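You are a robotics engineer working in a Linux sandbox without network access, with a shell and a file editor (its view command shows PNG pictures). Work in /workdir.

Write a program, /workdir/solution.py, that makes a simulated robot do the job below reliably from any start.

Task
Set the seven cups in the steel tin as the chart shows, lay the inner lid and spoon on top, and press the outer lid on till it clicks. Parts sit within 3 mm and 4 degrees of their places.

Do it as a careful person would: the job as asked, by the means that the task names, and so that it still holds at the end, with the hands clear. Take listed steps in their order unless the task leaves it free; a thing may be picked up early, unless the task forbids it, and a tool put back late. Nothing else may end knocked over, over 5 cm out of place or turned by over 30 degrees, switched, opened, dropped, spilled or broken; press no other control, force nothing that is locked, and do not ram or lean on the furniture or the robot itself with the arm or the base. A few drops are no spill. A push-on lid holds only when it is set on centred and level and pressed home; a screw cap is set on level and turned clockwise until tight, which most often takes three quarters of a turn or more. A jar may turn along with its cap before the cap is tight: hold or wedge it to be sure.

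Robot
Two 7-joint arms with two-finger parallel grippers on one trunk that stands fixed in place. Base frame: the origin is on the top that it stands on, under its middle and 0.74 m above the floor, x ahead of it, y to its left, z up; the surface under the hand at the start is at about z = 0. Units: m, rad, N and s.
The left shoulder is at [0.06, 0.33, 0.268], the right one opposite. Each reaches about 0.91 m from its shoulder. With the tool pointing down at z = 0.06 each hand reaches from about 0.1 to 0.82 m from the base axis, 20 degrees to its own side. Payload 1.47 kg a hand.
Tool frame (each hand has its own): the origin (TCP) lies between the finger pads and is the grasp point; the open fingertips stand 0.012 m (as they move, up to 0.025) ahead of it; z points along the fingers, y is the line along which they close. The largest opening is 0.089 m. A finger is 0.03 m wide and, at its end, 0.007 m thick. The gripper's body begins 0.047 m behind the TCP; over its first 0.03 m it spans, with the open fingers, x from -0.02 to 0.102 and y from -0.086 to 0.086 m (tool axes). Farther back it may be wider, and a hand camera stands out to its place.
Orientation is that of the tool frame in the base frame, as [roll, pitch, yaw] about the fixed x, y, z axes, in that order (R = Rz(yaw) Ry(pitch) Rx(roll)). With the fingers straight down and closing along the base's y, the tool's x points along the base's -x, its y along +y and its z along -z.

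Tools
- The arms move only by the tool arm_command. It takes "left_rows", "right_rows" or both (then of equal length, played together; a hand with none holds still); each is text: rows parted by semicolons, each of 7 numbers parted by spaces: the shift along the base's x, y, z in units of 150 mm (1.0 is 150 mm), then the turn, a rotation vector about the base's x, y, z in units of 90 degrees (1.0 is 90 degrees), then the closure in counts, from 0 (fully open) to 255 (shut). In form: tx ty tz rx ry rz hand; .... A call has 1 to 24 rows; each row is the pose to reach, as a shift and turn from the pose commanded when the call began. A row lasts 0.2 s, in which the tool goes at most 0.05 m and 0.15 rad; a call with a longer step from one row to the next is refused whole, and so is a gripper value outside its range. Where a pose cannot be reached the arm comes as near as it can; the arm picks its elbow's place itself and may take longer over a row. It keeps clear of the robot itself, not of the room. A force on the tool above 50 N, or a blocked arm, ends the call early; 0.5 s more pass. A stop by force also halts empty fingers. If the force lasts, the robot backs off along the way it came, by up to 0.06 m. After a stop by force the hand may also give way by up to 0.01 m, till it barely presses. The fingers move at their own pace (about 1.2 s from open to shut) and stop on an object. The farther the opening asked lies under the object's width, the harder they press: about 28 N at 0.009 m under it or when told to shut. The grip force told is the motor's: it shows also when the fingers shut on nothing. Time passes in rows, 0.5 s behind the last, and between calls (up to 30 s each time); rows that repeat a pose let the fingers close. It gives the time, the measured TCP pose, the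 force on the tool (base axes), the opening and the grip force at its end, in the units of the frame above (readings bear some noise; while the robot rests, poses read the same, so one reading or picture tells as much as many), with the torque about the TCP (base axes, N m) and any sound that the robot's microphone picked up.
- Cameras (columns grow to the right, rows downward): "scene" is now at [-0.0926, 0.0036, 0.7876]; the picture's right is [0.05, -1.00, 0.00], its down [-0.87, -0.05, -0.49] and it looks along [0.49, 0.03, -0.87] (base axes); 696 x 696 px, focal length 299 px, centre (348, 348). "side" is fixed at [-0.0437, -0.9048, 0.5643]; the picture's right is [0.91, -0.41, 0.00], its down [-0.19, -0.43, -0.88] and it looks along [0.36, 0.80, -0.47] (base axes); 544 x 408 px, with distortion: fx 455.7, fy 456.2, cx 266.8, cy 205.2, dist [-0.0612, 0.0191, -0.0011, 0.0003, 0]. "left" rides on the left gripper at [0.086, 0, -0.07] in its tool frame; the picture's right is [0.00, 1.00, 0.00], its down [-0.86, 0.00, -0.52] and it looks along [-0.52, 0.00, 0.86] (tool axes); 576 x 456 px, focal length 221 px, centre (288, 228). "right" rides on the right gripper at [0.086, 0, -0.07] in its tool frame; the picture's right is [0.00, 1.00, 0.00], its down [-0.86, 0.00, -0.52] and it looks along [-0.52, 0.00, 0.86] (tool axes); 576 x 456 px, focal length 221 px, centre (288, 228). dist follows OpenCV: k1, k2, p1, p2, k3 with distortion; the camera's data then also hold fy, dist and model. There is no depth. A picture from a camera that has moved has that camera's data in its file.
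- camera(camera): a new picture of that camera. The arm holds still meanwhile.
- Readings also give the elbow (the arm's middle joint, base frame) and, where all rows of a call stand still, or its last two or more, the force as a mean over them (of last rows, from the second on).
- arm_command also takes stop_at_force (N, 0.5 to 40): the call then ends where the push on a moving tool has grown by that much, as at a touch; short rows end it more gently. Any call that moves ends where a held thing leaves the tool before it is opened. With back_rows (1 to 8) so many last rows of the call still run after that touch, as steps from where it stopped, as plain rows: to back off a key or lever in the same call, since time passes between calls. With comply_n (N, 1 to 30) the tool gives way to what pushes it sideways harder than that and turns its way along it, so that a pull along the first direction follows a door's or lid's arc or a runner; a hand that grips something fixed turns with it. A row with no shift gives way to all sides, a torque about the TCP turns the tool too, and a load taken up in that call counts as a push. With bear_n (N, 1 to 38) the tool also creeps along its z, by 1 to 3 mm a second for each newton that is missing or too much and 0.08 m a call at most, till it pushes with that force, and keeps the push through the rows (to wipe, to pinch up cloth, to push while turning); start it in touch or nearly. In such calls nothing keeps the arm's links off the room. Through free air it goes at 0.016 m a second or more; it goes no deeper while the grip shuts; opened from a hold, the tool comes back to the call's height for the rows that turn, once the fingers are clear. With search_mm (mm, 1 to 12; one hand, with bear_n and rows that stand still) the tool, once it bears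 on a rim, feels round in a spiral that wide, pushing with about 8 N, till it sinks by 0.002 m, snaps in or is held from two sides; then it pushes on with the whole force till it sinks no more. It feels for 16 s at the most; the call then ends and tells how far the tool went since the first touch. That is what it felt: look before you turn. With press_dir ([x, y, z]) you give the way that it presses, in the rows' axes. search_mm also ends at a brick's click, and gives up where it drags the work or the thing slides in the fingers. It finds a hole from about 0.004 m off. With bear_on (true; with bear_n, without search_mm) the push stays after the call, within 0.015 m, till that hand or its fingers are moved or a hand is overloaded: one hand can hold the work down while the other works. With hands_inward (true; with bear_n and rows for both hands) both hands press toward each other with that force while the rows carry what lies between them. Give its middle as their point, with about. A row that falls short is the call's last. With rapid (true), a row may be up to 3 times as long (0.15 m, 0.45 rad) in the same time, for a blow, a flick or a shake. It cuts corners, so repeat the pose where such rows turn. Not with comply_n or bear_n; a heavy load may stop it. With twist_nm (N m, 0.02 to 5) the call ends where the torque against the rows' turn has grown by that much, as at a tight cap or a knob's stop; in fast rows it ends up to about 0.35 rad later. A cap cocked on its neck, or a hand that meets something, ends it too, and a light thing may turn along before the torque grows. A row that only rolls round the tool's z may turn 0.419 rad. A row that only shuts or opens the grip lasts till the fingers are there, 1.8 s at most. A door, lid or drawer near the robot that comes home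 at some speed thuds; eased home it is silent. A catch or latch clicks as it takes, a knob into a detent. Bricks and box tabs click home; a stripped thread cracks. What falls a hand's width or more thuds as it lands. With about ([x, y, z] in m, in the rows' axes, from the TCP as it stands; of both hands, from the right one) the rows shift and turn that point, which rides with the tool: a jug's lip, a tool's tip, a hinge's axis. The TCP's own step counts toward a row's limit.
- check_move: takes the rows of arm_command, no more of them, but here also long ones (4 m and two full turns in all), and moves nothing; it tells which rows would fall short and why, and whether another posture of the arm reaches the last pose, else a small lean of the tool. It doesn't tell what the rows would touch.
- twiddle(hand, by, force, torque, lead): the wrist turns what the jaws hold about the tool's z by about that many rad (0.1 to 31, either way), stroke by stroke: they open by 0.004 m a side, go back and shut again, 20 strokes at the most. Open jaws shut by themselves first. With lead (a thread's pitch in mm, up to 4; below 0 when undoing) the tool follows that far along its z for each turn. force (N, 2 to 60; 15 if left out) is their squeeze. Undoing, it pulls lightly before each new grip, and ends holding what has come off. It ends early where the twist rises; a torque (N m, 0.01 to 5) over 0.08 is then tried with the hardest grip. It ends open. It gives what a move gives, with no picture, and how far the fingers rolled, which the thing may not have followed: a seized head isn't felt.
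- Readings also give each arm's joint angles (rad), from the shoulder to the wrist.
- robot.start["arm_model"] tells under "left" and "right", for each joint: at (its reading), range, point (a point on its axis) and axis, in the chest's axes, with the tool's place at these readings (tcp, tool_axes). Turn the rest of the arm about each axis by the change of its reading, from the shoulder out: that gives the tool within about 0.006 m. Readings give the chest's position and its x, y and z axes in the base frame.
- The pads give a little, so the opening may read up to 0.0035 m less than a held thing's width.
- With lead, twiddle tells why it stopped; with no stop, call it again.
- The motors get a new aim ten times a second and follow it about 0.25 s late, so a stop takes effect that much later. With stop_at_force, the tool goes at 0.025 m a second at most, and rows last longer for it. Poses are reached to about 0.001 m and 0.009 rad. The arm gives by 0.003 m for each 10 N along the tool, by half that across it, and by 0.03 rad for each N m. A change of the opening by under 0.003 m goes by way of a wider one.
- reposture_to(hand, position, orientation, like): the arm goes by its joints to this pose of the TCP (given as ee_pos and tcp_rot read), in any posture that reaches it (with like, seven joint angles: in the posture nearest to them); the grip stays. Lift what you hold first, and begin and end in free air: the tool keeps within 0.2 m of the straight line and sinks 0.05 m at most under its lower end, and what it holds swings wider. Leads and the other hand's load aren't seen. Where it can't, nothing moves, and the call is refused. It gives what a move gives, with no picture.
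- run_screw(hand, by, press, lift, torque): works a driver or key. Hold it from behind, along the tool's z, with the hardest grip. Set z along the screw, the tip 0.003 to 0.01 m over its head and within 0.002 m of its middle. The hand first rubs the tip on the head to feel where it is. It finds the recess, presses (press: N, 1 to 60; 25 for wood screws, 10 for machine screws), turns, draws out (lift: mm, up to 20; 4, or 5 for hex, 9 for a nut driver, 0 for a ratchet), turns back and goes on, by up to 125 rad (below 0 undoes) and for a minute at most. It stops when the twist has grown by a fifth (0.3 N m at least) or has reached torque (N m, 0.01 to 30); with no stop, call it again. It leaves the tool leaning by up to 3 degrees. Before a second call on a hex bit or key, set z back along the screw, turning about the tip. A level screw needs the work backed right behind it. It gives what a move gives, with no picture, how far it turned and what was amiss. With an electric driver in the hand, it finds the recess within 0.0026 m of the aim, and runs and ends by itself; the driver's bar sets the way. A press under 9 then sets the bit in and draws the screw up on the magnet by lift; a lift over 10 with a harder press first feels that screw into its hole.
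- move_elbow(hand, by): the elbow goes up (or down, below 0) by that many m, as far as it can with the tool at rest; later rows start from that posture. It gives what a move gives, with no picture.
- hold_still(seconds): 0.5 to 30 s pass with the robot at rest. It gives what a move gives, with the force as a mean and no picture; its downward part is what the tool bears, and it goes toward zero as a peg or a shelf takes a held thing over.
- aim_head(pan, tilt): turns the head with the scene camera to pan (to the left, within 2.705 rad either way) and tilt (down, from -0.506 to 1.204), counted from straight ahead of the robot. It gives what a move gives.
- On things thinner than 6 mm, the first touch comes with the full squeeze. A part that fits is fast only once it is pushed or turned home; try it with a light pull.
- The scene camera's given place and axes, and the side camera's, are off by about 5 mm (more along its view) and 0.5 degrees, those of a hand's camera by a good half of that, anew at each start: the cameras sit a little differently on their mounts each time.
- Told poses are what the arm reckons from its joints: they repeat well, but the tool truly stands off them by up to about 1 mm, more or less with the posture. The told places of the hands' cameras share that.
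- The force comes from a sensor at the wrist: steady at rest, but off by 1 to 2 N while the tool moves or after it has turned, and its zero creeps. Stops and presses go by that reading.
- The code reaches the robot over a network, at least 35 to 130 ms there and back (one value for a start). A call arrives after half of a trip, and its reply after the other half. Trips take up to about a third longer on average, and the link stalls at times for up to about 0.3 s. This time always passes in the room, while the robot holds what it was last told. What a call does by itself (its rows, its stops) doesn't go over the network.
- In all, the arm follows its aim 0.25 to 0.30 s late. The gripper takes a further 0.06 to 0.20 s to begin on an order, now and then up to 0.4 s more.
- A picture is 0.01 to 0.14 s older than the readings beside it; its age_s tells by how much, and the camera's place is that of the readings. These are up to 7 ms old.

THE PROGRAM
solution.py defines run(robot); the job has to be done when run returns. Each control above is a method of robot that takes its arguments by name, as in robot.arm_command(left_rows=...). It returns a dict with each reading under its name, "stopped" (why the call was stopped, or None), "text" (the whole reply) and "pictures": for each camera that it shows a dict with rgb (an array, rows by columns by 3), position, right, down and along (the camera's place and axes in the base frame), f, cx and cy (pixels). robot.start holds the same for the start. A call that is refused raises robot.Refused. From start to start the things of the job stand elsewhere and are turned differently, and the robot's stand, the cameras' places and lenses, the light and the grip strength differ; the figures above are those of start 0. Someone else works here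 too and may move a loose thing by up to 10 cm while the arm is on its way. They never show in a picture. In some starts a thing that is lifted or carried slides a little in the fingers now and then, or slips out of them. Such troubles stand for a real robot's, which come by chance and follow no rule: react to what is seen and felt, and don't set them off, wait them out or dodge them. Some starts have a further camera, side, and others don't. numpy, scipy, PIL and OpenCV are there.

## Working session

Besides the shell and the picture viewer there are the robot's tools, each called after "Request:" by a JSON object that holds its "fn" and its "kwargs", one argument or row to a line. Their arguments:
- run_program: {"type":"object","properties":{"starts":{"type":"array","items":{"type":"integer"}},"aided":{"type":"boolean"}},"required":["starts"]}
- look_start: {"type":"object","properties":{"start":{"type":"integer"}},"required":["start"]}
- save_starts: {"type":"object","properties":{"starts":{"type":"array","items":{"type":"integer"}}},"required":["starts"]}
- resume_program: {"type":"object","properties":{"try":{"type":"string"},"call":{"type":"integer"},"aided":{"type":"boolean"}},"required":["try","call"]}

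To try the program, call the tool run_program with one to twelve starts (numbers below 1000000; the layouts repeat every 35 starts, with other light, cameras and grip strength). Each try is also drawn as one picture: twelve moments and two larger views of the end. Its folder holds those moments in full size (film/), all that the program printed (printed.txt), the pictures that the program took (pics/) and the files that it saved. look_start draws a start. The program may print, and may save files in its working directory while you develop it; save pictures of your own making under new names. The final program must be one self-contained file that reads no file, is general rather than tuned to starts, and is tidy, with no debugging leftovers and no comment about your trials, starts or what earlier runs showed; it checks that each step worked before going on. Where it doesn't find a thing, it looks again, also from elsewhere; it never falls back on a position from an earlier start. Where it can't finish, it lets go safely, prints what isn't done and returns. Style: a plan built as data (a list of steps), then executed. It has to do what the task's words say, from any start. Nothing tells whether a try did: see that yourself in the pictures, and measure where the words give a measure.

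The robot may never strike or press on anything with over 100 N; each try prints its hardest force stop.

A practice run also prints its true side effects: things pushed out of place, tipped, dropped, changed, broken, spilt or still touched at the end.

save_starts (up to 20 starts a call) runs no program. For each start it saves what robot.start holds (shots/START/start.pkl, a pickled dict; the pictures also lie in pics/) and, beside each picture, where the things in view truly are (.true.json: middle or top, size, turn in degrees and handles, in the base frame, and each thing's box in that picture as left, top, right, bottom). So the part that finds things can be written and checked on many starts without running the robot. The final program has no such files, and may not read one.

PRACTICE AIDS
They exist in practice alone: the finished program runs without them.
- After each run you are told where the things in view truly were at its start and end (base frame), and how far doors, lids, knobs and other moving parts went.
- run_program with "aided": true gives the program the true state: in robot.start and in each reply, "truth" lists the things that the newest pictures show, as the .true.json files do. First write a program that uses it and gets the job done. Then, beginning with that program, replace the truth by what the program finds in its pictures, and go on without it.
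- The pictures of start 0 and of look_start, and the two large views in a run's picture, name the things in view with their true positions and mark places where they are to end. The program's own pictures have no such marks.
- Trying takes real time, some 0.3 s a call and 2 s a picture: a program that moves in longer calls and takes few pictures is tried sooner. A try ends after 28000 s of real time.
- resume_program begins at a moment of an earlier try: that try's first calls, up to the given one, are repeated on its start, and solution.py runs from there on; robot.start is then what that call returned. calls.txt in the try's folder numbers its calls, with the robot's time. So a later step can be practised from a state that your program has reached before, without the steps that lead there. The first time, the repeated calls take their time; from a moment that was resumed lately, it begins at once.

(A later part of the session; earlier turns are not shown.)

```bash
cd /workdir/dev; cat src/3_vision.py
```

```text
# ---------------------------------------------------------------- seeing

GRID = 0.0025
TABLE = np.stack(np.meshgrid(np.arange(-0.3, 1.0, GRID), np.arange(-0.9, 0.9, GRID), indexing="ij"), -1)
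RIM_WIDTH = 0.0015
MOUNT_SPREAD = np.repeat([0.003, 0.005], 3)
# Logarithms of a colour over the mat's: the mean, red less green, green less blue.
SPICE_TINTS = {"turmeric": (-0.04, 0.69, 1.1), "chili": (-0.36, 1.3, 0.32), "coriander": (0.23, 0.53, 0.44),
               "mustard": (-0.77, 0.48, 0.03), "cardamom": (0.04, 0.21, 0.63), "cumin": (-0.22, 0.67, 0.34),
               "salt": (0.78, 0.37, 0.04)}
CHART_TINTS = {"turmeric": (0.13, 0.70, 1.1), "chili": (-0.18, 1.3, 0.18), "coriander": (0.49, 0.53, 0.42),
               "mustard": (-0.51, 0.53, 0.04), "cardamom": (0.23, 0.22, 0.68), "cumin": (-0.05, 0.70, 0.39),
               "salt": (0.82, 0.39, 0.03)}


def disc(middle, inner, outer):
    """Points on a level ring."""
    return middle + lifted(np.linspace(inner, outer, 8)[:, None, None] * unit(np.arange(24) * np.pi / 12), 0)


class View:
    """A picture and its camera. The mount shifts and turns the camera in its own axes."""

    def __init__(self, picture, mount, robot_balls):
        self.picture = picture
        self.centre = np.array([picture["cx"], picture["cy"]]) - 0.5
        self.set_mount(mount)
        self.rgb = picture["rgb"].astype(np.float32)
        self.open = self.not_behind(*robot_balls)
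        red, green, blue = np.moveaxis(cv2.GaussianBlur(self.rgb, (0, 0), 0.7), -1, 0)
        redness = 2 * red / (green + blue + 1)
        cool = (green > 28) & (blue > 0.75 * green) & (self.open > 0)
        usual = np.median(np.append(redness[cool & (redness < 0.8)], 0.65))
        self.mat = (cool & (redness < 1.28 * usual)).astype(np.float32)
        self.mat_colour = np.array(cv2.mean(self.rgb, self.mat.astype(np.uint8))[:3])

    def set_mount(self, mount):
        axes = np.array([self.picture[name] for name in ("right", "down", "along")]).T
        self.position = self.picture["position"] + axes @ mount[:3]
        self.axes = axes @ Rotation.from_rotvec(mount[3:]).as_matrix()

    def turned(self, rotation, about):
        """The same picture, as though the camera and all that it shows had been turned about a point."""
        view = copy(self)
        view.position, view.axes = about + rotation @ (self.position - about), rotation @ self.axes
        return view

    def rays(self, pixels):
        return lifted((pixels - self.centre) / self.picture["f"], 1) @ self.axes.T

    def points(self, pixels, z):
        """Where the rays through these pixels come to the height z."""
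        rays = self.rays(pixels)
        return self.position + rays * (z - self.position[2]) / rays[..., 2:]

    def pixels(self, points):
        local = (points - self.position) @ self.axes
        return self.centre + self.picture["f"] * local[..., :2] / np.maximum(local[..., 2:], 1e-3)

    def pixel_size(self, point):
        return np.linalg.norm(point - self.position) / self.picture["f"]

    def doubt(self, point):
        """How far off a thing may be that is found there."""
        return 0.02 * np.linalg.norm(point - self.position)

    def not_behind(self, middles, radii):
        """1 at the pixels that look past these balls, and not too flatly at the table."""
        height, width = self.rgb.shape[:2]
        rays = self.rays(np.stack(np.meshgrid(np.arange(1.5, width, 4), np.arange(1.5, height, 4)), -1))
        rays /= np.linalg.norm(rays, axis=-1, keepdims=True)
        middles = middles - self.position
        tangents = (middles**2).sum(1) - radii**2
        hidden = (rays @ middles[tangents > 0.001].T > np.sqrt(tangents[tangents > 0.001])).any(-1)
        free = (~hidden & (rays[..., 2] < -0.42)).astype(np.float32)
        return cv2.resize(free, (width, height), interpolation=cv2.INTER_NEAREST)

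    def sample(self, image, points, outside=cv2.BORDER_CONSTANT):
        """The image at a table (rows by columns) of points."""
        pixels = np.clip(self.pixels(points), -9, 9999).astype(np.float32)
        return cv2.remap(image, pixels, None, cv2.INTER_LINEAR, borderMode=outside)

    def from_above(self, z):
        """Where on the table's grid the view is open, and where it shows mat, for things at the height z."""
        return np.moveaxis(self.sample(np.dstack([self.open, self.mat]), lifted(TABLE, z)), -1, 0)

    def tints(self, points):
        red, green, blue = np.moveaxis(np.log((self.sample(self.rgb, points) + 10) / (self.mat_colour + 10)), -1, 0)
        return np.stack([(red + green + blue) / 3, np.minimum(red - green, 1.3), np.minimum(green - blue, 1.1)], -1)

    def shows_mat_at(self, middle, radius):
        return self.sample(self.mat, disc(middle, 0.002, radius)).mean() > 0.5


# -- finding the parts anywhere in a view

@dataclass
class Sighting:
    part: str
    foot: np.ndarray
    score: float
    yaw: float = 0.0


def band_mean(image, inner, outer):
    n = int(outer / GRID) + 1
    radii = np.hypot(*np.mgrid[-n:n + 1, -n:n + 1]) * GRID
    band = ((radii >= inner) & (radii < outer)).astype(np.float32)
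    return cv2.filter2D(image, -1, band / band.sum(), borderType=cv2.BORDER_CONSTANT)


def find_discs(view, shape):
    """(score, middle) of the round things of this shape that have mat around them."""
    seen, mat = view.from_above(shape.rim)
    score, r = 1, shape.edge
    for inner, outer, wanted in ((0, r - 0.008, seen - mat), (r - 0.008, r - 0.002, seen - mat),
                                 (r + 0.003, r + 0.008, mat)):
        share = band_mean(seen, inner, outer)
        score = score * band_mean(wanted, inner, outer) / np.maximum(share, 0.65)
    score = cv2.GaussianBlur(score, (0, 0), 0.7)
    peaks = (score > 0.6) & (score == maximum_filter(score, int(2 * r / GRID)))
    return [(value, lifted(xy, shape.rim)) for value, xy in zip(score[peaks], TABLE[peaks])]


def spice_misfit(tints, usual):
    """How far each tint is from each spice's usual one."""
    return np.linalg.norm((tints[..., None, :] - [usual[spice] for spice in SPICES]) * (0.5, 1, 1), axis=-1)


def cup_spice(view, middle, expected=None):
    """The spice whose colour shows there, or None. A close call goes to the expected one."""
    misfits = spice_misfit(np.median(view.tints(disc(middle, 0.003, 0.015)), axis=(0, 1)), SPICE_TINTS)
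    misfits -= [0.06 * (spice == expected) for spice in SPICES]
    return SPICES[misfits.argmin()] if misfits.min() < 0.33 else None


def is_even(view, middle):
    """Whether it is evenly bright there, as salt is and the side of a toppled cup is not."""
    return np.ptp(np.percentile(view.tints(disc(middle, 0.003, 0.02))[..., 0], (10, 90))) < 0.3


def has_black_knob(view, middle):
    """Whether the disc that shows there is plain steel with the outer lid's knob on it."""
    lid = SHAPES["outer lid"]
    middle = view.points(view.pixels(middle), lid.rim)
    knob = view.tints(disc(lifted(middle[:2], lid.top), 0.002, 0.024))
    around = view.tints(disc(middle, 0.04, 0.075))
    plain = np.percentile(around[..., 2], 85) < 0.3
    return plain and np.percentile(knob[..., 0], 15) < np.median(around[..., 0]) - 0.42


def patches(mask, least, most):
    """The places on the table's grid of each patch in the mask whose area is in this range."""
    closed = cv2.morphologyEx(mask.astype(np.uint8), cv2.MORPH_CLOSE, np.ones((3, 3)))
    _, labels, stats, _ = cv2.connectedComponentsWithStats(closed)
    areas = stats[:, cv2.CC_STAT_AREA] * GRID**2
    return [TABLE[labels == label] for label in np.flatnonzero((least < areas) & (areas < most))]


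def find_spoon(view, z):
    """Sightings of yellow things of the spoon's size that lie at the height z. Glare may whiten the handle."""
    red, green, blue = np.moveaxis(view.sample(view.rgb * view.open[..., None], lifted(TABLE, z + 0.009)), -1, 0)
    brass = (red > 1.6 * blue + 5) & (green > 1.25 * blue) & (red > green)
    for xy in patches(brass, 0.0005, 0.0017) + patches(brass | (red > 200), 0.0005, 0.0017):
        axis = np.linalg.svd(xy - xy.mean(0), full_matrices=False)[2][0]
        axis *= np.sign((((xy - xy.mean(0)) @ axis)**3).sum())
        along = (xy - xy.mean(0)) @ axis
        bowl = lifted(xy.mean(0) + axis * (along.min() + 0.012), z + 0.009)
        on_mat = view.sample(view.mat, disc(bowl, 0.02, 0.028)).mean() > 0.4
        yellow = np.median(view.tints(disc(bowl, 0.002, 0.009))[..., 2]) > 0.7
        if 0.057 < np.ptp(along) < 0.088 and yellow and (on_mat or z > 0):
            yield Sighting("spoon", lifted(bowl[:2], z), 1, np.arctan2(axis[1], axis[0]))


def find_parts(view):
    """Sightings of all the parts that stand on the mat, the surest first."""
    sightings = list(find_spoon(view, 0))
    for score, middle in find_discs(view, CUP):
        spice = cup_spice(view, middle)
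        if spice and (spice != "salt" or is_even(view, middle)):
            sightings.append(Sighting(spice, middle * (1, 1, 0), score))
    for part in ("tin", "inner lid", "outer lid"):
        sightings += [Sighting(part, middle * (1, 1, 0), score) for score, middle in find_discs(view, SHAPES[part])
                      if view.sample(view.open, disc(middle, 0, 0.015)).all()
                      and has_black_knob(view, middle) == (part == "outer lid")]
    return sorted(sightings, key=lambda sighting: -sighting.score)


def find_in_tin(view, part, tin, z):
    """Sightings of a part that has come to lie in the tin with its foot at the height z."""
    if part == "spoon":
        return [spoon for spoon in find_spoon(view, z) if np.linalg.norm((spoon.foot - tin)[:2]) < 0.09]
    if part not in SPICES:
        return [Sighting(part, lifted(tin[:2], z), 1)] if part == "inner lid" else []
    feet = lifted(TABLE[np.linalg.norm(TABLE - tin[:2], axis=-1) < 0.064], z)
    marks = disc(np.array([0, 0, CUP.rim]), 0.008, 0.024).reshape(-1, 3)
    misfits = spice_misfit(view.tints(feet[:, None] + marks), SPICE_TINTS)[..., SPICES.index(part)]
    return [Sighting(part, feet[np.minimum(misfits, 0.4).mean(1).argmin()], 1)]


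def find_strays(view, feet):
    """The places of things on the mat that are no known part, and no larger than a cup."""
    seen, mat = view.from_above(CUP.top)
    stray, pixels = seen - mat > 0.5, view.pixels(lifted(TABLE, CUP.top))
    for part, foot in feet.items():
        off_middle = view.points(pixels, foot[2] + SHAPES[part].rim)[..., :2] - foot[:2]
        stray &= np.linalg.norm(off_middle, axis=-1) > SHAPES[part].radius + view.doubt(foot)
    for xy in patches(cv2.morphologyEx(stray.astype(np.uint8), cv2.MORPH_OPEN, np.ones((4, 4))), 0.0007, 0.0045):
        foot = lifted(xy.mean(0), 0)
        if np.ptp(xy, axis=0).max() < 0.085 and view.sample(view.mat, disc(foot, 0.05, 0.07)).mean() > 0.25:
            yield foot


# -- the back of the table

def bare_mat(views):
    """The places on the table at which any of the views looks steeply at the mat."""
    bare = np.zeros(TABLE.shape[:2], bool)
    for view in views:
        steep = np.linalg.norm(TABLE - view.position[:2], axis=-1) < 1.5 * view.position[2]
        bare |= steep & (view.from_above(0)[1] > 0.5)
    bare = cv2.morphologyEx(bare.astype(np.uint8), cv2.MORPH_OPEN, np.ones((3, 3)))
    _, labels, stats, _ = cv2.connectedComponentsWithStats(bare)
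    return TABLE[(bare > 0) & (stats[labels, cv2.CC_STAT_AREA] * GRID**2 > 0.01)]


def stand_on(a, b, views, bare):
    """The upright carton or the leaning board whose front edge shows from a to b."""
    back, half = np.arctan2(a[0] - b[0], b[1] - a[1]), np.linalg.norm(b - a) / 2
    face = lifted(np.linspace(a, b, 15)[None] + 0.012 * unit(back), 0.06)
    tints = np.vstack([view.tints(face)[view.sample(view.open, face) > 0.99] for view in views])
    if ((tints[:, 1] > 0.45) & (tints[:, 2] > 0.27)).sum() > 0.35 * len(tints):
        return Stand((a + b) / 2, back, 2 * half + 0.02, 0.275)
    # Mat shows behind a board's ends, so the edge may go on till there is mat right behind it.
    axes = unit(np.array([back, back + np.pi / 2]))
    behind, beside = axes @ (bare - (a + b) / 2).T
    beside = beside[np.abs(behind - 0.025) < 0.005]
    left, right = (max(side[side > 0].min(initial=half + 0.06), half) + 0.02 for side in (beside, -beside))
    return Stand((a + b) / 2 + (left - right) / 2 * axes[1], back, left + right, 0.275, BOARD_LEAN)


def find_stands(views):
    """The direction to the table's back, and what stands where the mat is seen to end there."""
    bare = bare_mat(views)
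    _, (length, width), angle = cv2.minAreaRect(np.float32(bare * 1000))
    up = wrap(2 * np.radians(angle) + np.pi * (length > width)) / 2
    axes = unit(np.array([up, up + np.pi / 2]))
    backs, lefts = axes @ bare.T
    wall, columns = np.percentile(backs, 99.8), np.arange(-1.4, 1.4, 0.005)
    ends = np.full(len(columns), wall - 0.2)
    for k, left in enumerate(columns):      # the mat ends at its first long gap; it may show again behind a board
        strip = np.sort(backs[(lefts <= left) & (lefts > left - 0.005) & (backs > wall - 0.32)])
        if len(strip):
            ends[k] = strip[np.diff(strip, append=np.inf) > 0.1][0]
    ends = median_filter(ends, 27) - 0.01
    corners = cv2.approxPolyDP(np.float32(np.c_[ends, columns] * 1000), 6, False)[:, 0] / 1000 @ axes
    edges = [(a, b) for a, b in zip(corners, corners[1:]) if (b - a) @ axes[1] > 0.8 * np.linalg.norm(b - a)]
    return up, [Stand(wall * axes[0], up, 5, 5), *(stand_on(a, b, views, bare) for a, b in edges)]


def chart_readings(view, stand):
    """(misfit, spices) for each place along a leaning stand at which the chart might be."""
    left = lifted(unit(stand.back + np.pi / 2), 0)
    slope = lifted(np.sin(stand.lean) * unit(stand.back), np.cos(stand.lean))
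    discs = np.vstack([(0, 0), 0.083 * unit(np.arange(6) * np.pi / 3)]) + (0.138, 0)
    marks = (discs[:, None] + 0.021 * unit(np.arange(16) * np.pi / 8)) @ np.array([slope, left])
    for along in np.arange(-stand.length / 2, stand.length / 2, 0.01):
        points = lifted(stand.foot, 0) + along * left + marks
        shown = view.sample(view.open, points).min(1) > 0.5
        if shown.sum() >= 6:
            misfits = np.ones((7, 7)) * 0.3
            misfits[shown] = np.median(spice_misfit(view.tints(points)[shown], CHART_TINTS), axis=1)
            rows, spices = linear_sum_assignment(misfits)
            yield np.sqrt((misfits[rows, spices]**2).mean()), [SPICES[k] for k in spices]


def read_chart(views, stands):
    """The spices on the chart: the middle one, then the ring anticlockwise from the top; or None."""
    readings = [reading for view, stand in product(views, stands) if stand.lean
                for reading in chart_readings(view, stand)]
    misfit, spices = min(readings, default=(1, None))
    return spices if misfit < 0.2 else None


# -- measuring a part whose place is roughly known

@dataclass
class Rim:
    middle: np.ndarray
    radius: float
    share: float            # of the circle in view that shows as an edge
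    pixels: np.ndarray


def salt_on_mat(part, middle):
    return part == "salt" and middle[2] < CUP.rim + 0.002


def rim_edges(view, middle, radii, angles, part):
    """How strongly each radius at each angle looks like the outer edge of a steel rim."""
    fan = unit(angles[:, None] + np.linspace(-0.025, 0.025, 5)).reshape(-1, 2)
    strip = view.sample(view.rgb, middle + lifted(radii[:, None, None] * fan, 0), cv2.BORDER_REPLICATE)
    strip = strip.reshape(len(radii), len(angles), -1, 3).mean(2)
    step = radii[1] - radii[0]
    per_pixel = view.pixel_size(middle) / step
    slope = gaussian_filter1d(strip, 0.6 * per_pixel, axis=0, order=1, mode="nearest") * per_pixel
    edges = np.clip(-slope[..., 0], 0, None)        # the red falls from the rim outward
    if salt_on_mat(part, middle):                   # and it falls more than the green
        edges = np.clip(slope[..., 1] - 2 * slope[..., 0], 0, None)
    elif part in SPICES and part != "salt":         # the blue rises from the spice to the rim
        edges += np.clip(np.roll(slope[..., 2], round(RIM_WIDTH / step), axis=0), 0, None)
    elif part == "outer lid":                       # its lip shows on the camera's side
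        x, y, _ = view.position - middle
        edges[:, np.cos(angles - np.arctan2(y, x)) > 0.77] = 0
    return edges


def find_rim(view, part, guess, radius, reach, stretch):
    """The level circle within reach of the guess whose radius is off by stretch at most."""
    angles, step = np.linspace(0, 2 * np.pi, 96, endpoint=False), 0.00025
    rays, span = unit(angles), 1.5 * reach + stretch + 0.003
    radii = np.arange(max(radius - span, 0.004), radius + span, step)
    edges = rim_edges(view, guess, radii, angles, part)
    votes = maximum_filter1d(edges / (edges + 10), 3, axis=0)
    if part not in SPICES or salt_on_mat(part, guess):  # the outermost edge has the mat beside it
        beside = (radii + 3 * view.pixel_size(guess))[:, None, None] * rays
        votes *= 0.4 + view.sample(view.mat, guess + lifted(beside, 0))
    shifts = np.array(list(product(np.arange(-reach, reach + 1e-6, 0.00075), repeat=2)))
    sizes = radius + np.arange(-stretch, stretch + 1e-6, 0.0005)
    along = shifts @ rays.T
    ends = along + np.sqrt(np.clip(sizes[:, None, None]**2 - (shifts**2).sum(1)[:, None] + along**2, 0, None))
    rows = np.clip(((ends - radii[0]) / step).round().astype(int), 0, len(radii) - 1)
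    size, shift = np.unravel_index(votes[rows, np.arange(len(rays))].sum(-1).argmax(), rows.shape[:2])
    circle = np.r_[guess[:2] + shifts[shift], sizes[size]]

    def errors(circle):
        return np.r_[np.linalg.norm(points - circle[:2], axis=1) - circle[2], 0.3 * (circle[2] - radius)] * 1000

    for window in (0.0016, 0.001):
        radii = circle[2] + np.arange(-40, 41) * 0.0001
        near = np.abs(radii - circle[2]) < window
        edges = rim_edges(view, lifted(circle[:2], guess[2]), radii, angles, part)[near]
        peaks = edges.argmax(0)
        good = (edges.max(0) > 4) & (peaks > 0) & (peaks < len(edges) - 1)
        points = circle[:2] + (radii[near][peaks, None] * rays)[good]
        circle = least_squares(errors, circle, loss="cauchy", f_scale=0.3, x_scale=0.001).x
    points = points[np.abs(errors(circle)[:-1]) < 0.6]
    middle = lifted(circle[:2], guess[2])
    in_view = view.sample(view.open, middle + lifted(circle[2] * rays[None], 0)).sum()
    return Rim(middle, circle[2], len(points) / max(in_view, len(rays) / 2), view.pixels(lifted(points, guess[2])))


def fit_held(view, part, guess):
    """(foot, share of the rim that shows) of a round part in the fingers, which may have slid any way."""
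    shape = SHAPES[part]

    def fit(rise):
        rim = find_rim(view, part, guess + (0, 0, shape.rim + rise), shape.edge, 0.011, 0.1 * shape.edge)
        return rim.share, rim.middle - (0, 0, shape.rim), (view.position - rim.middle) * (1 - shape.edge / rim.radius)

    share, foot, nearer = fit(0)
    if np.linalg.norm(foot - guess) < 0.0015 and np.linalg.norm(nearer) < 0.0035:
        return foot, share
    share, foot, nearer = max(map(fit, (0, 0.01, -0.01)), key=lambda found: found[0])
    return foot + nearer, share


def find_knob(view, guess):
    """(foot, share of the outline that shows or is lost in glare) of the inner lid, by the top of its knob."""
    grey = cv2.GaussianBlur(view.rgb.mean(2), (0, 0), 0.6)
    slopes = np.hypot(*np.gradient(grey))
    feet = guess + lifted(np.array(list(product(np.arange(-0.015, 0.015, 0.0005), repeat=2))), 0)
    rays, top = unit(np.arange(32) * np.pi / 16), SHAPES["inner lid"].top
    flat, *outline = (view.sample(slopes, feet[:, None] + lifted(radius * rays, top))
                      for radius in (0.007, 0.0098, 0.0106))
    votes = np.tanh((np.maximum(*outline) - flat) / 4)
    best = votes.sum(1).argmax()
    in_glare = view.sample(grey, feet[best] + lifted(0.0102 * rays[None], top))[0] > 235
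    return feet[best], ((votes[best] > 0.3) | in_glare).mean()


def fit_toppled(view, guess):
    """(foot, direction of the axis, share of the ends' edges that shows) of a cup on its side, seen from above."""
    angles, steps = np.linspace(-0.9, 0.9, 12), np.arange(-0.024, 0.024, 0.002)
    arc = CUP.radius * np.c_[0 * angles, np.sin(angles), 1 + np.cos(angles)]
    tries = np.array(list(product(steps, steps, np.radians(np.arange(0, 180, 5)))))
    feet = guess + lifted(tries[:, :2], 0)
    turns = Rotation.from_euler("z", tries[:, 2:]).as_matrix().swapaxes(1, 2)
    inside, outside = (view.sample(view.rgb.min(2), feet[:, None] + np.vstack([arc + shift, arc - shift]) @ turns)
                       for shift in ((0.0155, 0, 0), (0.02, 0, 0)))
    votes = np.tanh((inside - outside) / 60)
    best = votes.sum(1).argmax()
    return feet[best], tries[best, 2], (votes[best] > 0.2).mean()


def shows_mouth(view, spice, middle, axes):
    """Whether a cup that lies along the tool's x turns its spice, and not its foot, to the camera."""
    face = middle + disc(np.array([0, 0, CUP.top / 2]), 0.003, 0.018)[..., ::-1] @ axes.T
    tint = np.median(view.tints(face), axis=(0, 1)) + (0.45, 0, 0)     # an upright face gets less light
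    return spice_misfit(tint, SPICE_TINTS)[SPICES.index(spice)] < 0.33


def spoon_outline(towards):
    """Points (along, across, z) on the spoon's outline and their outward normals, seen from that direction."""
    angles = np.array([a for a in np.arange(0.5, 5.9, 0.15) if np.cos(a - towards) < 0.2])
    outline = [(*0.0135 * unit(a), 0.013, *unit(a)) for a in angles]
    outline += [(x, side * (0.0028 + 0.05 * x), 0.0157 - 0.233 * x, 0, side)
                for x, side in product(np.arange(0.022, 0.058, 0.003), (-1, 1))]
    outline += [(SPOON_LENGTH, y, 0.002, 1, 0) for y in np.linspace(-0.004, 0.004, 8)]
    return np.array(outline)[:, :3], lifted(np.array(outline)[:, 3:], 0)


def fit_spoon(view, foot, yaw, height_known):
    """(foot, yaw, share of the outline that shows) of the spoon near this guess."""
    contrast = view.rgb @ np.float32([0.5, 0.5, -1] if foot[2] > 0.02 else [1, 0, -0.5])    # with steel or mat
    sight = (view.position - foot) / (view.position - foot)[2]
    points, normals = spoon_outline(np.arctan2(sight[1], sight[0]) - yaw)
    steps = np.arange(-3, 4)
    tries = np.array(list(product(steps, steps, steps, [0] if height_known else steps[1:-1])))

    def refined(foot, yaw, sizes):
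        for size in sizes:
            feet = foot + size * (lifted(tries[:, :2], 0) + 1.2 * tries[:, 3:] * sight)
            yaws = yaw + size * tries[:, 2] / 0.04
            turns = Rotation.from_euler("z", yaws[:, None]).as_matrix().swapaxes(1, 2)
            inside, outside = (view.sample(contrast, feet[:, None] + (points + out * normals) @ turns)
                               for out in np.array([-1, 1]) * max(size, 0.0009))
            votes = np.tanh((inside - outside) / 60)
            best = votes.sum(1).argmax()
            foot, yaw = feet[best], yaws[best]
        return foot, yaw, votes[best]

    # Glare can whiten the handle and lead the coarse steps astray, so the fine ones also run alone.
    fits = [refined(foot, yaw, (*coarse, 0.0008, 0.0004, 0.0002)) for coarse in ((), (0.003, 0.0015))]
    foot, yaw, votes = max(fits, key=lambda fit: fit[2].sum())
    return foot, yaw, (votes > 0.2).mean()


def fit_mount(views, rims):
    """The camera's mount that puts the tin's rim, seen from all round, on one circle; its middle; the misfit."""
    def errors(x):
        misses = [x[:6] / MOUNT_SPREAD]
        for view, rim in zip(views, rims):
            view.set_mount(x[:6])
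            points = view.points(rim.pixels, rim.middle[2])[:, :2]
            misses.append((np.linalg.norm(points - x[6:], axis=1) - SHAPES["tin"].edge) / 0.0008)
        return np.concatenate(misses)

    start = np.r_[np.zeros(6), np.mean([rim.middle[:2] for rim in rims], 0)]
    limits = np.r_[4 * MOUNT_SPREAD, np.inf, np.inf]
    x = least_squares(errors, start, bounds=(-limits, limits), loss="soft_l1", x_scale=0.001).x
    return x[:6], x[6:], np.abs(errors(x)).mean()
```

```bash
cd /workdir/dev; cat src/4_rig.py src/5_scout.py
```

```text
# ---------------------------------------------------------------- the robot

class Rig:
    """The arms and cameras, commanded in poses."""

    def __init__(self, robot):
        self.robot = robot
        self.state = robot.start
        self.opening = dict.fromkeys(BASES, WIDE_OPEN)
        self.mounts = dict.fromkeys(("scene", *BASES), np.zeros(6))

    def call(self, control, **arguments):
        try:
            self.state = control(**arguments)
        except self.robot.Refused as refusal:
            raise Blocked(str(refusal)) from None

    def frame(self, hand):
        axes = Rotation.from_euler("xyz", self.state[f"{hand}_tcp_rot"]).as_matrix()
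        return np.array(self.state[f"{hand}_ee_pos"]), axes

    def pose(self, hand):
        position, axes = self.frame(hand)
        return np.r_[position, np.arctan2(axes[0, 1], -axes[1, 1]), np.arcsin(-axes[2, 0])]

    def width(self, hand):
        return self.state[f"{hand}_gripper_width"]

    def rows(self, hand, path):
        position, axes = self.frame(hand)
        turns = Rotation.from_matrix(tool_axes(path) @ axes.T).as_rotvec()
        for k in range(1, len(turns)):
            if np.linalg.norm(turns[k] - turns[k - 1]) > np.pi:
                turns[k] *= 1 - 2 * np.pi / np.linalg.norm(turns[k])
        closure = round(255 * (1 - self.opening[hand] / WIDE_OPEN))
        rows = np.c_[(path[:, :3] - position) / 0.15, turns / (np.pi / 2)]
        text = "; ".join(" ".join(f"{v:.5f}" for v in row) + f" {closure}" for row in rows)
        return {f"{hand}_rows": text}

    def can_follow(self, hand, path, then=None):
        rows = path[np.unique(np.linspace(0, len(path) - 1, 22).round().astype(int))]
        if then is not None:
            rows = np.vstack([rows, then, path[-1]])
        try:
            return "fall short" not in self.robot.check_move(**self.rows(hand, rows))["text"]
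        except self.robot.Refused:
            return False

    def command(self, hand, path, **options):
        """Play the path; give the reason if it was stopped."""
        for first in range(0, len(path), 24):
            self.call(self.robot.arm_command, **self.rows(hand, path[first:first + 24]), **options)
            if self.state["stopped"] or self.miss(hand, path[:first + 24][-1]) > 0.02:
                break
        return self.state["stopped"]

    def miss(self, hand, pose):
        return np.linalg.norm(self.pose(hand)[:3] - pose[:3])

    def follow(self, hand, path):
        stopped = self.command(hand, path)
        if not stopped and 0.005 < self.miss(hand, path[-1]) < 0.02:
            stopped = self.command(hand, line(self.pose(hand), path[-1], 0.01))
        if stopped:
            raise Setback(stopped)
        if self.miss(hand, path[-1]) > 0.005:
            raise Blocked(f"the {hand} hand fell short")

    def move(self, hand, goal, pace=0.025):
        self.follow(hand, line(self.pose(hand), goal, pace))

    def feel(self, hand, goal):
        """Go slowly towards the goal; tell whether a touch ended the move."""
        touched = bool(self.command(hand, line(self.pose(hand), goal, 0.003), stop_at_force=3))
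        if not touched and self.miss(hand, goal) > 0.005:
            raise Blocked(f"the {hand} hand fell short")
        return touched

    def stay(self, hand, rows=1, **options):
        still = f"0 0 0 0 0 0 {round(255 * (1 - self.opening[hand] / WIDE_OPEN))}"
        self.call(self.robot.arm_command, **{f"{hand}_rows": "; ".join([still] * rows)}, **options)

    def set_opening(self, hand, opening):
        self.opening[hand] = opening
        self.stay(hand)

    def untwist(self, hand, pose):
        """Go to a nearby pose by the joints, into the easy posture."""
        orientation = Rotation.from_matrix(tool_axes(pose)).as_euler("xyz")
        self.call(self.robot.reposture_to, hand=hand, position=pose[:3].tolist(),
                  orientation=orientation.tolist(), like=easy_posture(hand, pose).tolist())

    def balls(self):
        """Middles and radii of balls that cover the robot, to tell what it hides from a camera."""
        links = [((0, 0, 0.03), (0, 0, 0.1), 0.05), ((0.035, 0, 0.12), (-0.09, 0, 0.3), 0.035)]
        hands = []
        for hand, base in BASES.items():
            position, axes = self.frame(hand)
            joints = [lifted(base, SHOULDER_Z), self.state[f"{hand}_elbow"], position - HAND * axes[:, 2]]
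            plugs = lifted(base - (0.085, 0), 0.03)
            links += [(lifted(base, 0.03), plugs, 0.03), (lifted(base, 0.04), joints[0], 0.055),
                      (*joints[:2], 0.07), (*joints[1:], 0.07)]
            hands.append(hand_at(self.pose(hand), self.width(hand)))
        arms = [(np.linspace(a, b, 12), np.full(12, radius)) for a, b, radius in links]
        return [np.concatenate(parts) for parts in zip(*arms, *hands)]

    def view(self, reply, camera):
        return View(reply["pictures"][camera], self.mounts[camera], self.balls())

    def look(self, camera):
        self.call(self.robot.hold_still, seconds=0.5)
        return self.view(self.robot.camera(camera=camera), camera)


# ---------------------------------------------------------------- getting about and looking

PARKING = {"left": ((0.46, 1.3, 0.24), (0.46, 1.9, 0.24), (0.3, 1.9, 0.24), (0.26, 0, 0.36), (0.26, -0.35, 0.36)),
           "right": ((0.46, -2.0, 0.24), (0.34, -2.0, 0.24), (0.3, -1.2, 0.24), (0.26, 0, 0.36), (0.26, 0.35, 0.36))}
LOOKOUTS = [(hand, (reach, bearing * (1 if hand == "right" else -1), 0.25, roll, 0))
            for reach, roll in ((0.3, 0), (0.45, 0), (0.3, 1.6)) for hand in ("right", "left")
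            for bearing in (-0.5, 0.3, 1.1, 1.8, -1.3)]


class Scout:
    """Moves the hands through free air and keeps track of what stands where."""

    def __init__(self, robot):
        self.rig = Rig(robot)
        self.table = Table()
        self.hand = "right"     # the working hand
        self.parked = set()
        self.load = None
        self.packed = set()     # the parts that are in their places
        self.up = 0.0           # direction in the tin that is up on the chart
        self.chart = None
        self.overviews = []

    def route(self, hand, goal, then=None):
        """A clear way to the goal that the arm can follow (and on to then), or None."""
        opening = self.rig.opening[hand] or self.rig.width(hand)
        paths = self.table.clear_paths(hand, self.rig.pose(hand), goal, opening, self.load)
        return next((path for path in islice(paths, 3) if self.rig.can_follow(hand, path, then)), None)

    def travel(self, hand, goal, then=None):
        path = self.route(hand, goal, then)
        if path is None:
            raise Blocked(f"no clear way for the {hand} hand")
        self.parked.discard(hand)
        self.rig.follow(hand, path)

    def visit(self, hand, polar):
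        """Go to this polar pose if there is ample room; tell whether the hand is there."""
        goal = from_polar(hand, polar)
        try:
            if self.table.clearance(hand, goal, WIDE_OPEN) > 0.025:
                self.travel(hand, goal)
                return True
        except Blocked:
            pass
        return False

    def park(self, hand):
        if hand in self.parked:
            return
        if not any(self.visit(hand, (*place, 0, 0)) for place in PARKING[hand]):
            raise Setback(f"no room to park the {hand} hand")
        self.rig.untwist(hand, self.rig.pose(hand))
        self.parked.add(hand)

    def work_with(self, hand):
        self.park(OTHER[hand])
        self.hand = hand

    def rise(self, z):
        pose = self.rig.pose(self.hand)
        if pose[2] >= z:
            return
        try:
            self.rig.move(self.hand, at_height(pose, z), 0.015)
        except Blocked:     # longer rows get past a spot at which the arm sticks
            self.rig.move(self.hand, at_height(pose, z), 0.045)

    def note(self, view):
        """Take in where the loose parts stand in this view, and which have gone."""
        table = self.table
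        loose = set(SHAPES) - self.packed - {self.load and self.load.part}
        for part in loose & set(table.feet):
            shape, foot = SHAPES[part], table.feet[part]
            if view.doubt(foot) < shape.edge and view.shows_mat_at(foot + (0, 0, shape.rim), shape.edge):
                del table.feet[part]
        for sighting in find_parts(view):
            part, foot, doubt = sighting.part, sighting.foot, view.doubt(sighting.foot)
            if part in loose and not table.taken(part, foot):
                loose.remove(part)
                if (part not in table.feet or doubt < table.doubts[part]
                        or np.linalg.norm(foot - table.feet[part]) > 2 * doubt):
                    table.put(part, foot, doubt, sighting.yaw)

    def measure(self, view, part):
        """Make the part's place exact from a near view. It is forgotten if it does not show there."""
        foot, yaw, shows = self.table.feet.pop(part, None), None, False
        if foot is not None and part == "spoon":
            foot, yaw, share = fit_spoon(view, foot, self.table.spoon_yaw, height_known=True)
            shows = share > 0.6
        elif foot is not None and part == "inner lid" and foot[2] > 0:
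            foot, share = find_knob(view, foot)
            shows = share > 0.88
        elif foot is not None:
            shape = SHAPES[part]
            rim = find_rim(view, part, foot + (0, 0, shape.rim), shape.edge, 0.009, 0.001)
            foot = rim.middle - (0, 0, shape.rim)
            shows = rim.share > 0.4 and (part not in SPICES or cup_spice(view, rim.middle, part) == part)
        if not shows:
            raise Setback(f"the {part} does not show where it should")
        self.table.put(part, foot, 0.001, yaw)

    def look_about(self):
        for camera in (self.hand, "scene"):
            self.note(self.rig.look(camera))

    def look_down_on(self, foot):
        """A view with the camera straight above this place, or None."""
        for hand, roll in product((self.hand, OTHER[self.hand]), (0, 1.3, -1.3, 2.4)):
            self.work_with(hand)
            self.rig.opening[hand] = WIDE_OPEN
            yaw = to_polar(hand, np.r_[foot, 0, 0])[1] + roll
            if self.visit(hand, to_polar(hand, np.r_[foot[:2] - CAMERA_OUT * unit(yaw), HOVER_Z, yaw, 0])):
                return self.rig.look(hand)

    def find_toppled(self, part, views):
        """(foot, direction of the axis) of a missing cup if it lies on its side in these views, or None."""
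        places = [place for view in views for place in find_strays(view, self.table.feet)]
        while places and part not in self.table.feet:
            place = min(places, key=views[0].pixel_size)
            places = [other for other in places if np.linalg.norm(other - place) > 0.04]
            if view := self.look_down_on(place):
                self.note(view)
                foot, axis, share = fit_toppled(view, place)
                if share > 0.85:
                    return foot, axis

    def overview(self, view):
        """Take in a wide view: the parts, what stands at the back, and the chart."""
        self.note(view)
        if self.chart is None or len(self.overviews) < 8:
            self.overviews.append(view)
            self.up, self.table.stands = find_stands(self.overviews)
            self.chart = read_chart(self.overviews, self.table.stands)

    def search(self, found):
        """Look from ever other places till found() holds; tell whether it does."""
        for hand, polar in LOOKOUTS:
            if found():
                return True
            self.work_with(hand)
            if self.visit(hand, polar):
                self.overview(self.rig.look(hand))
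                self.overview(self.rig.look("scene"))
        return found()

    def draw_in(self):
        """Bring both hands up and back, and the arms into their easy postures."""
        for hand in BASES:
            polar = to_polar(hand, self.rig.pose(hand))
            polar[[0, 2]] = min(polar[0], 0.32), 0.3
            self.rig.move(hand, from_polar(hand, polar))
        for hand in BASES:
            bearing = to_polar(hand, self.rig.pose(hand))[1]
            self.rig.untwist(hand, from_polar(hand, [0.3, bearing, 0.3, 0, 0]))

    def calibrate(self, hand):
        """Find how the hand's camera sits, by turning the hand above the tin; tell whether that worked."""
        tin = SHAPES["tin"]
        self.work_with(hand)
        reach, bearing, *_ = to_polar(hand, np.r_[self.table.feet["tin"], 0, 0])
        views = [self.rig.look(hand) for roll in (-2.1, -0.7, 0.7, 2.1)
                 if self.visit(hand, (np.clip(reach, 0.235, 0.68), bearing, HOVER_Z + 0.01, roll, 0))]
        for view in views:
            self.note(view)
        if len(views) < 2 or "tin" not in self.table.feet:
            return False
        middle = self.table.feet["tin"][:2]
        for reach, stretch in ((0.016, 0.005), (0.004, 0.002)):
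            rims = [find_rim(view, "tin", lifted(middle, tin.rim), tin.edge, reach, stretch) for view in views]
            mount, middle, misfit = fit_mount(views, rims)
        if min(rim.share for rim in rims) < 0.5 or misfit > 0.8:
            return False
        self.rig.mounts[hand] = mount
        self.table.put("tin", lifted(middle, 0), 0.001)
        return True

    def survey(self):
        """Find all the parts, read the chart and calibrate the hands' cameras."""
        self.overviews = [self.rig.view(self.rig.robot.start, camera) for camera in BASES]
        self.overview(self.rig.view(self.rig.robot.start, "scene"))
        self.draw_in()
        self.overview(self.rig.look("scene"))
        for hand in BASES:
            self.park(hand)
            self.overview(self.rig.look(hand))
        self.overview(self.rig.look("scene"))
        for hand in BASES:
            if not any(self.search(lambda: "tin" in self.table.feet) and self.calibrate(hand) for _ in range(3)):
                raise Setback(f"the {hand} camera could not be checked against the tin")
        self.overview(self.rig.look("scene"))
        if not self.search(lambda: self.chart and len(self.table.feet) == len(SHAPES)):
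            missing = set(SHAPES) - set(self.table.feet) or ["chart"]
            raise Setback("not found: " + ", ".join(missing))
```

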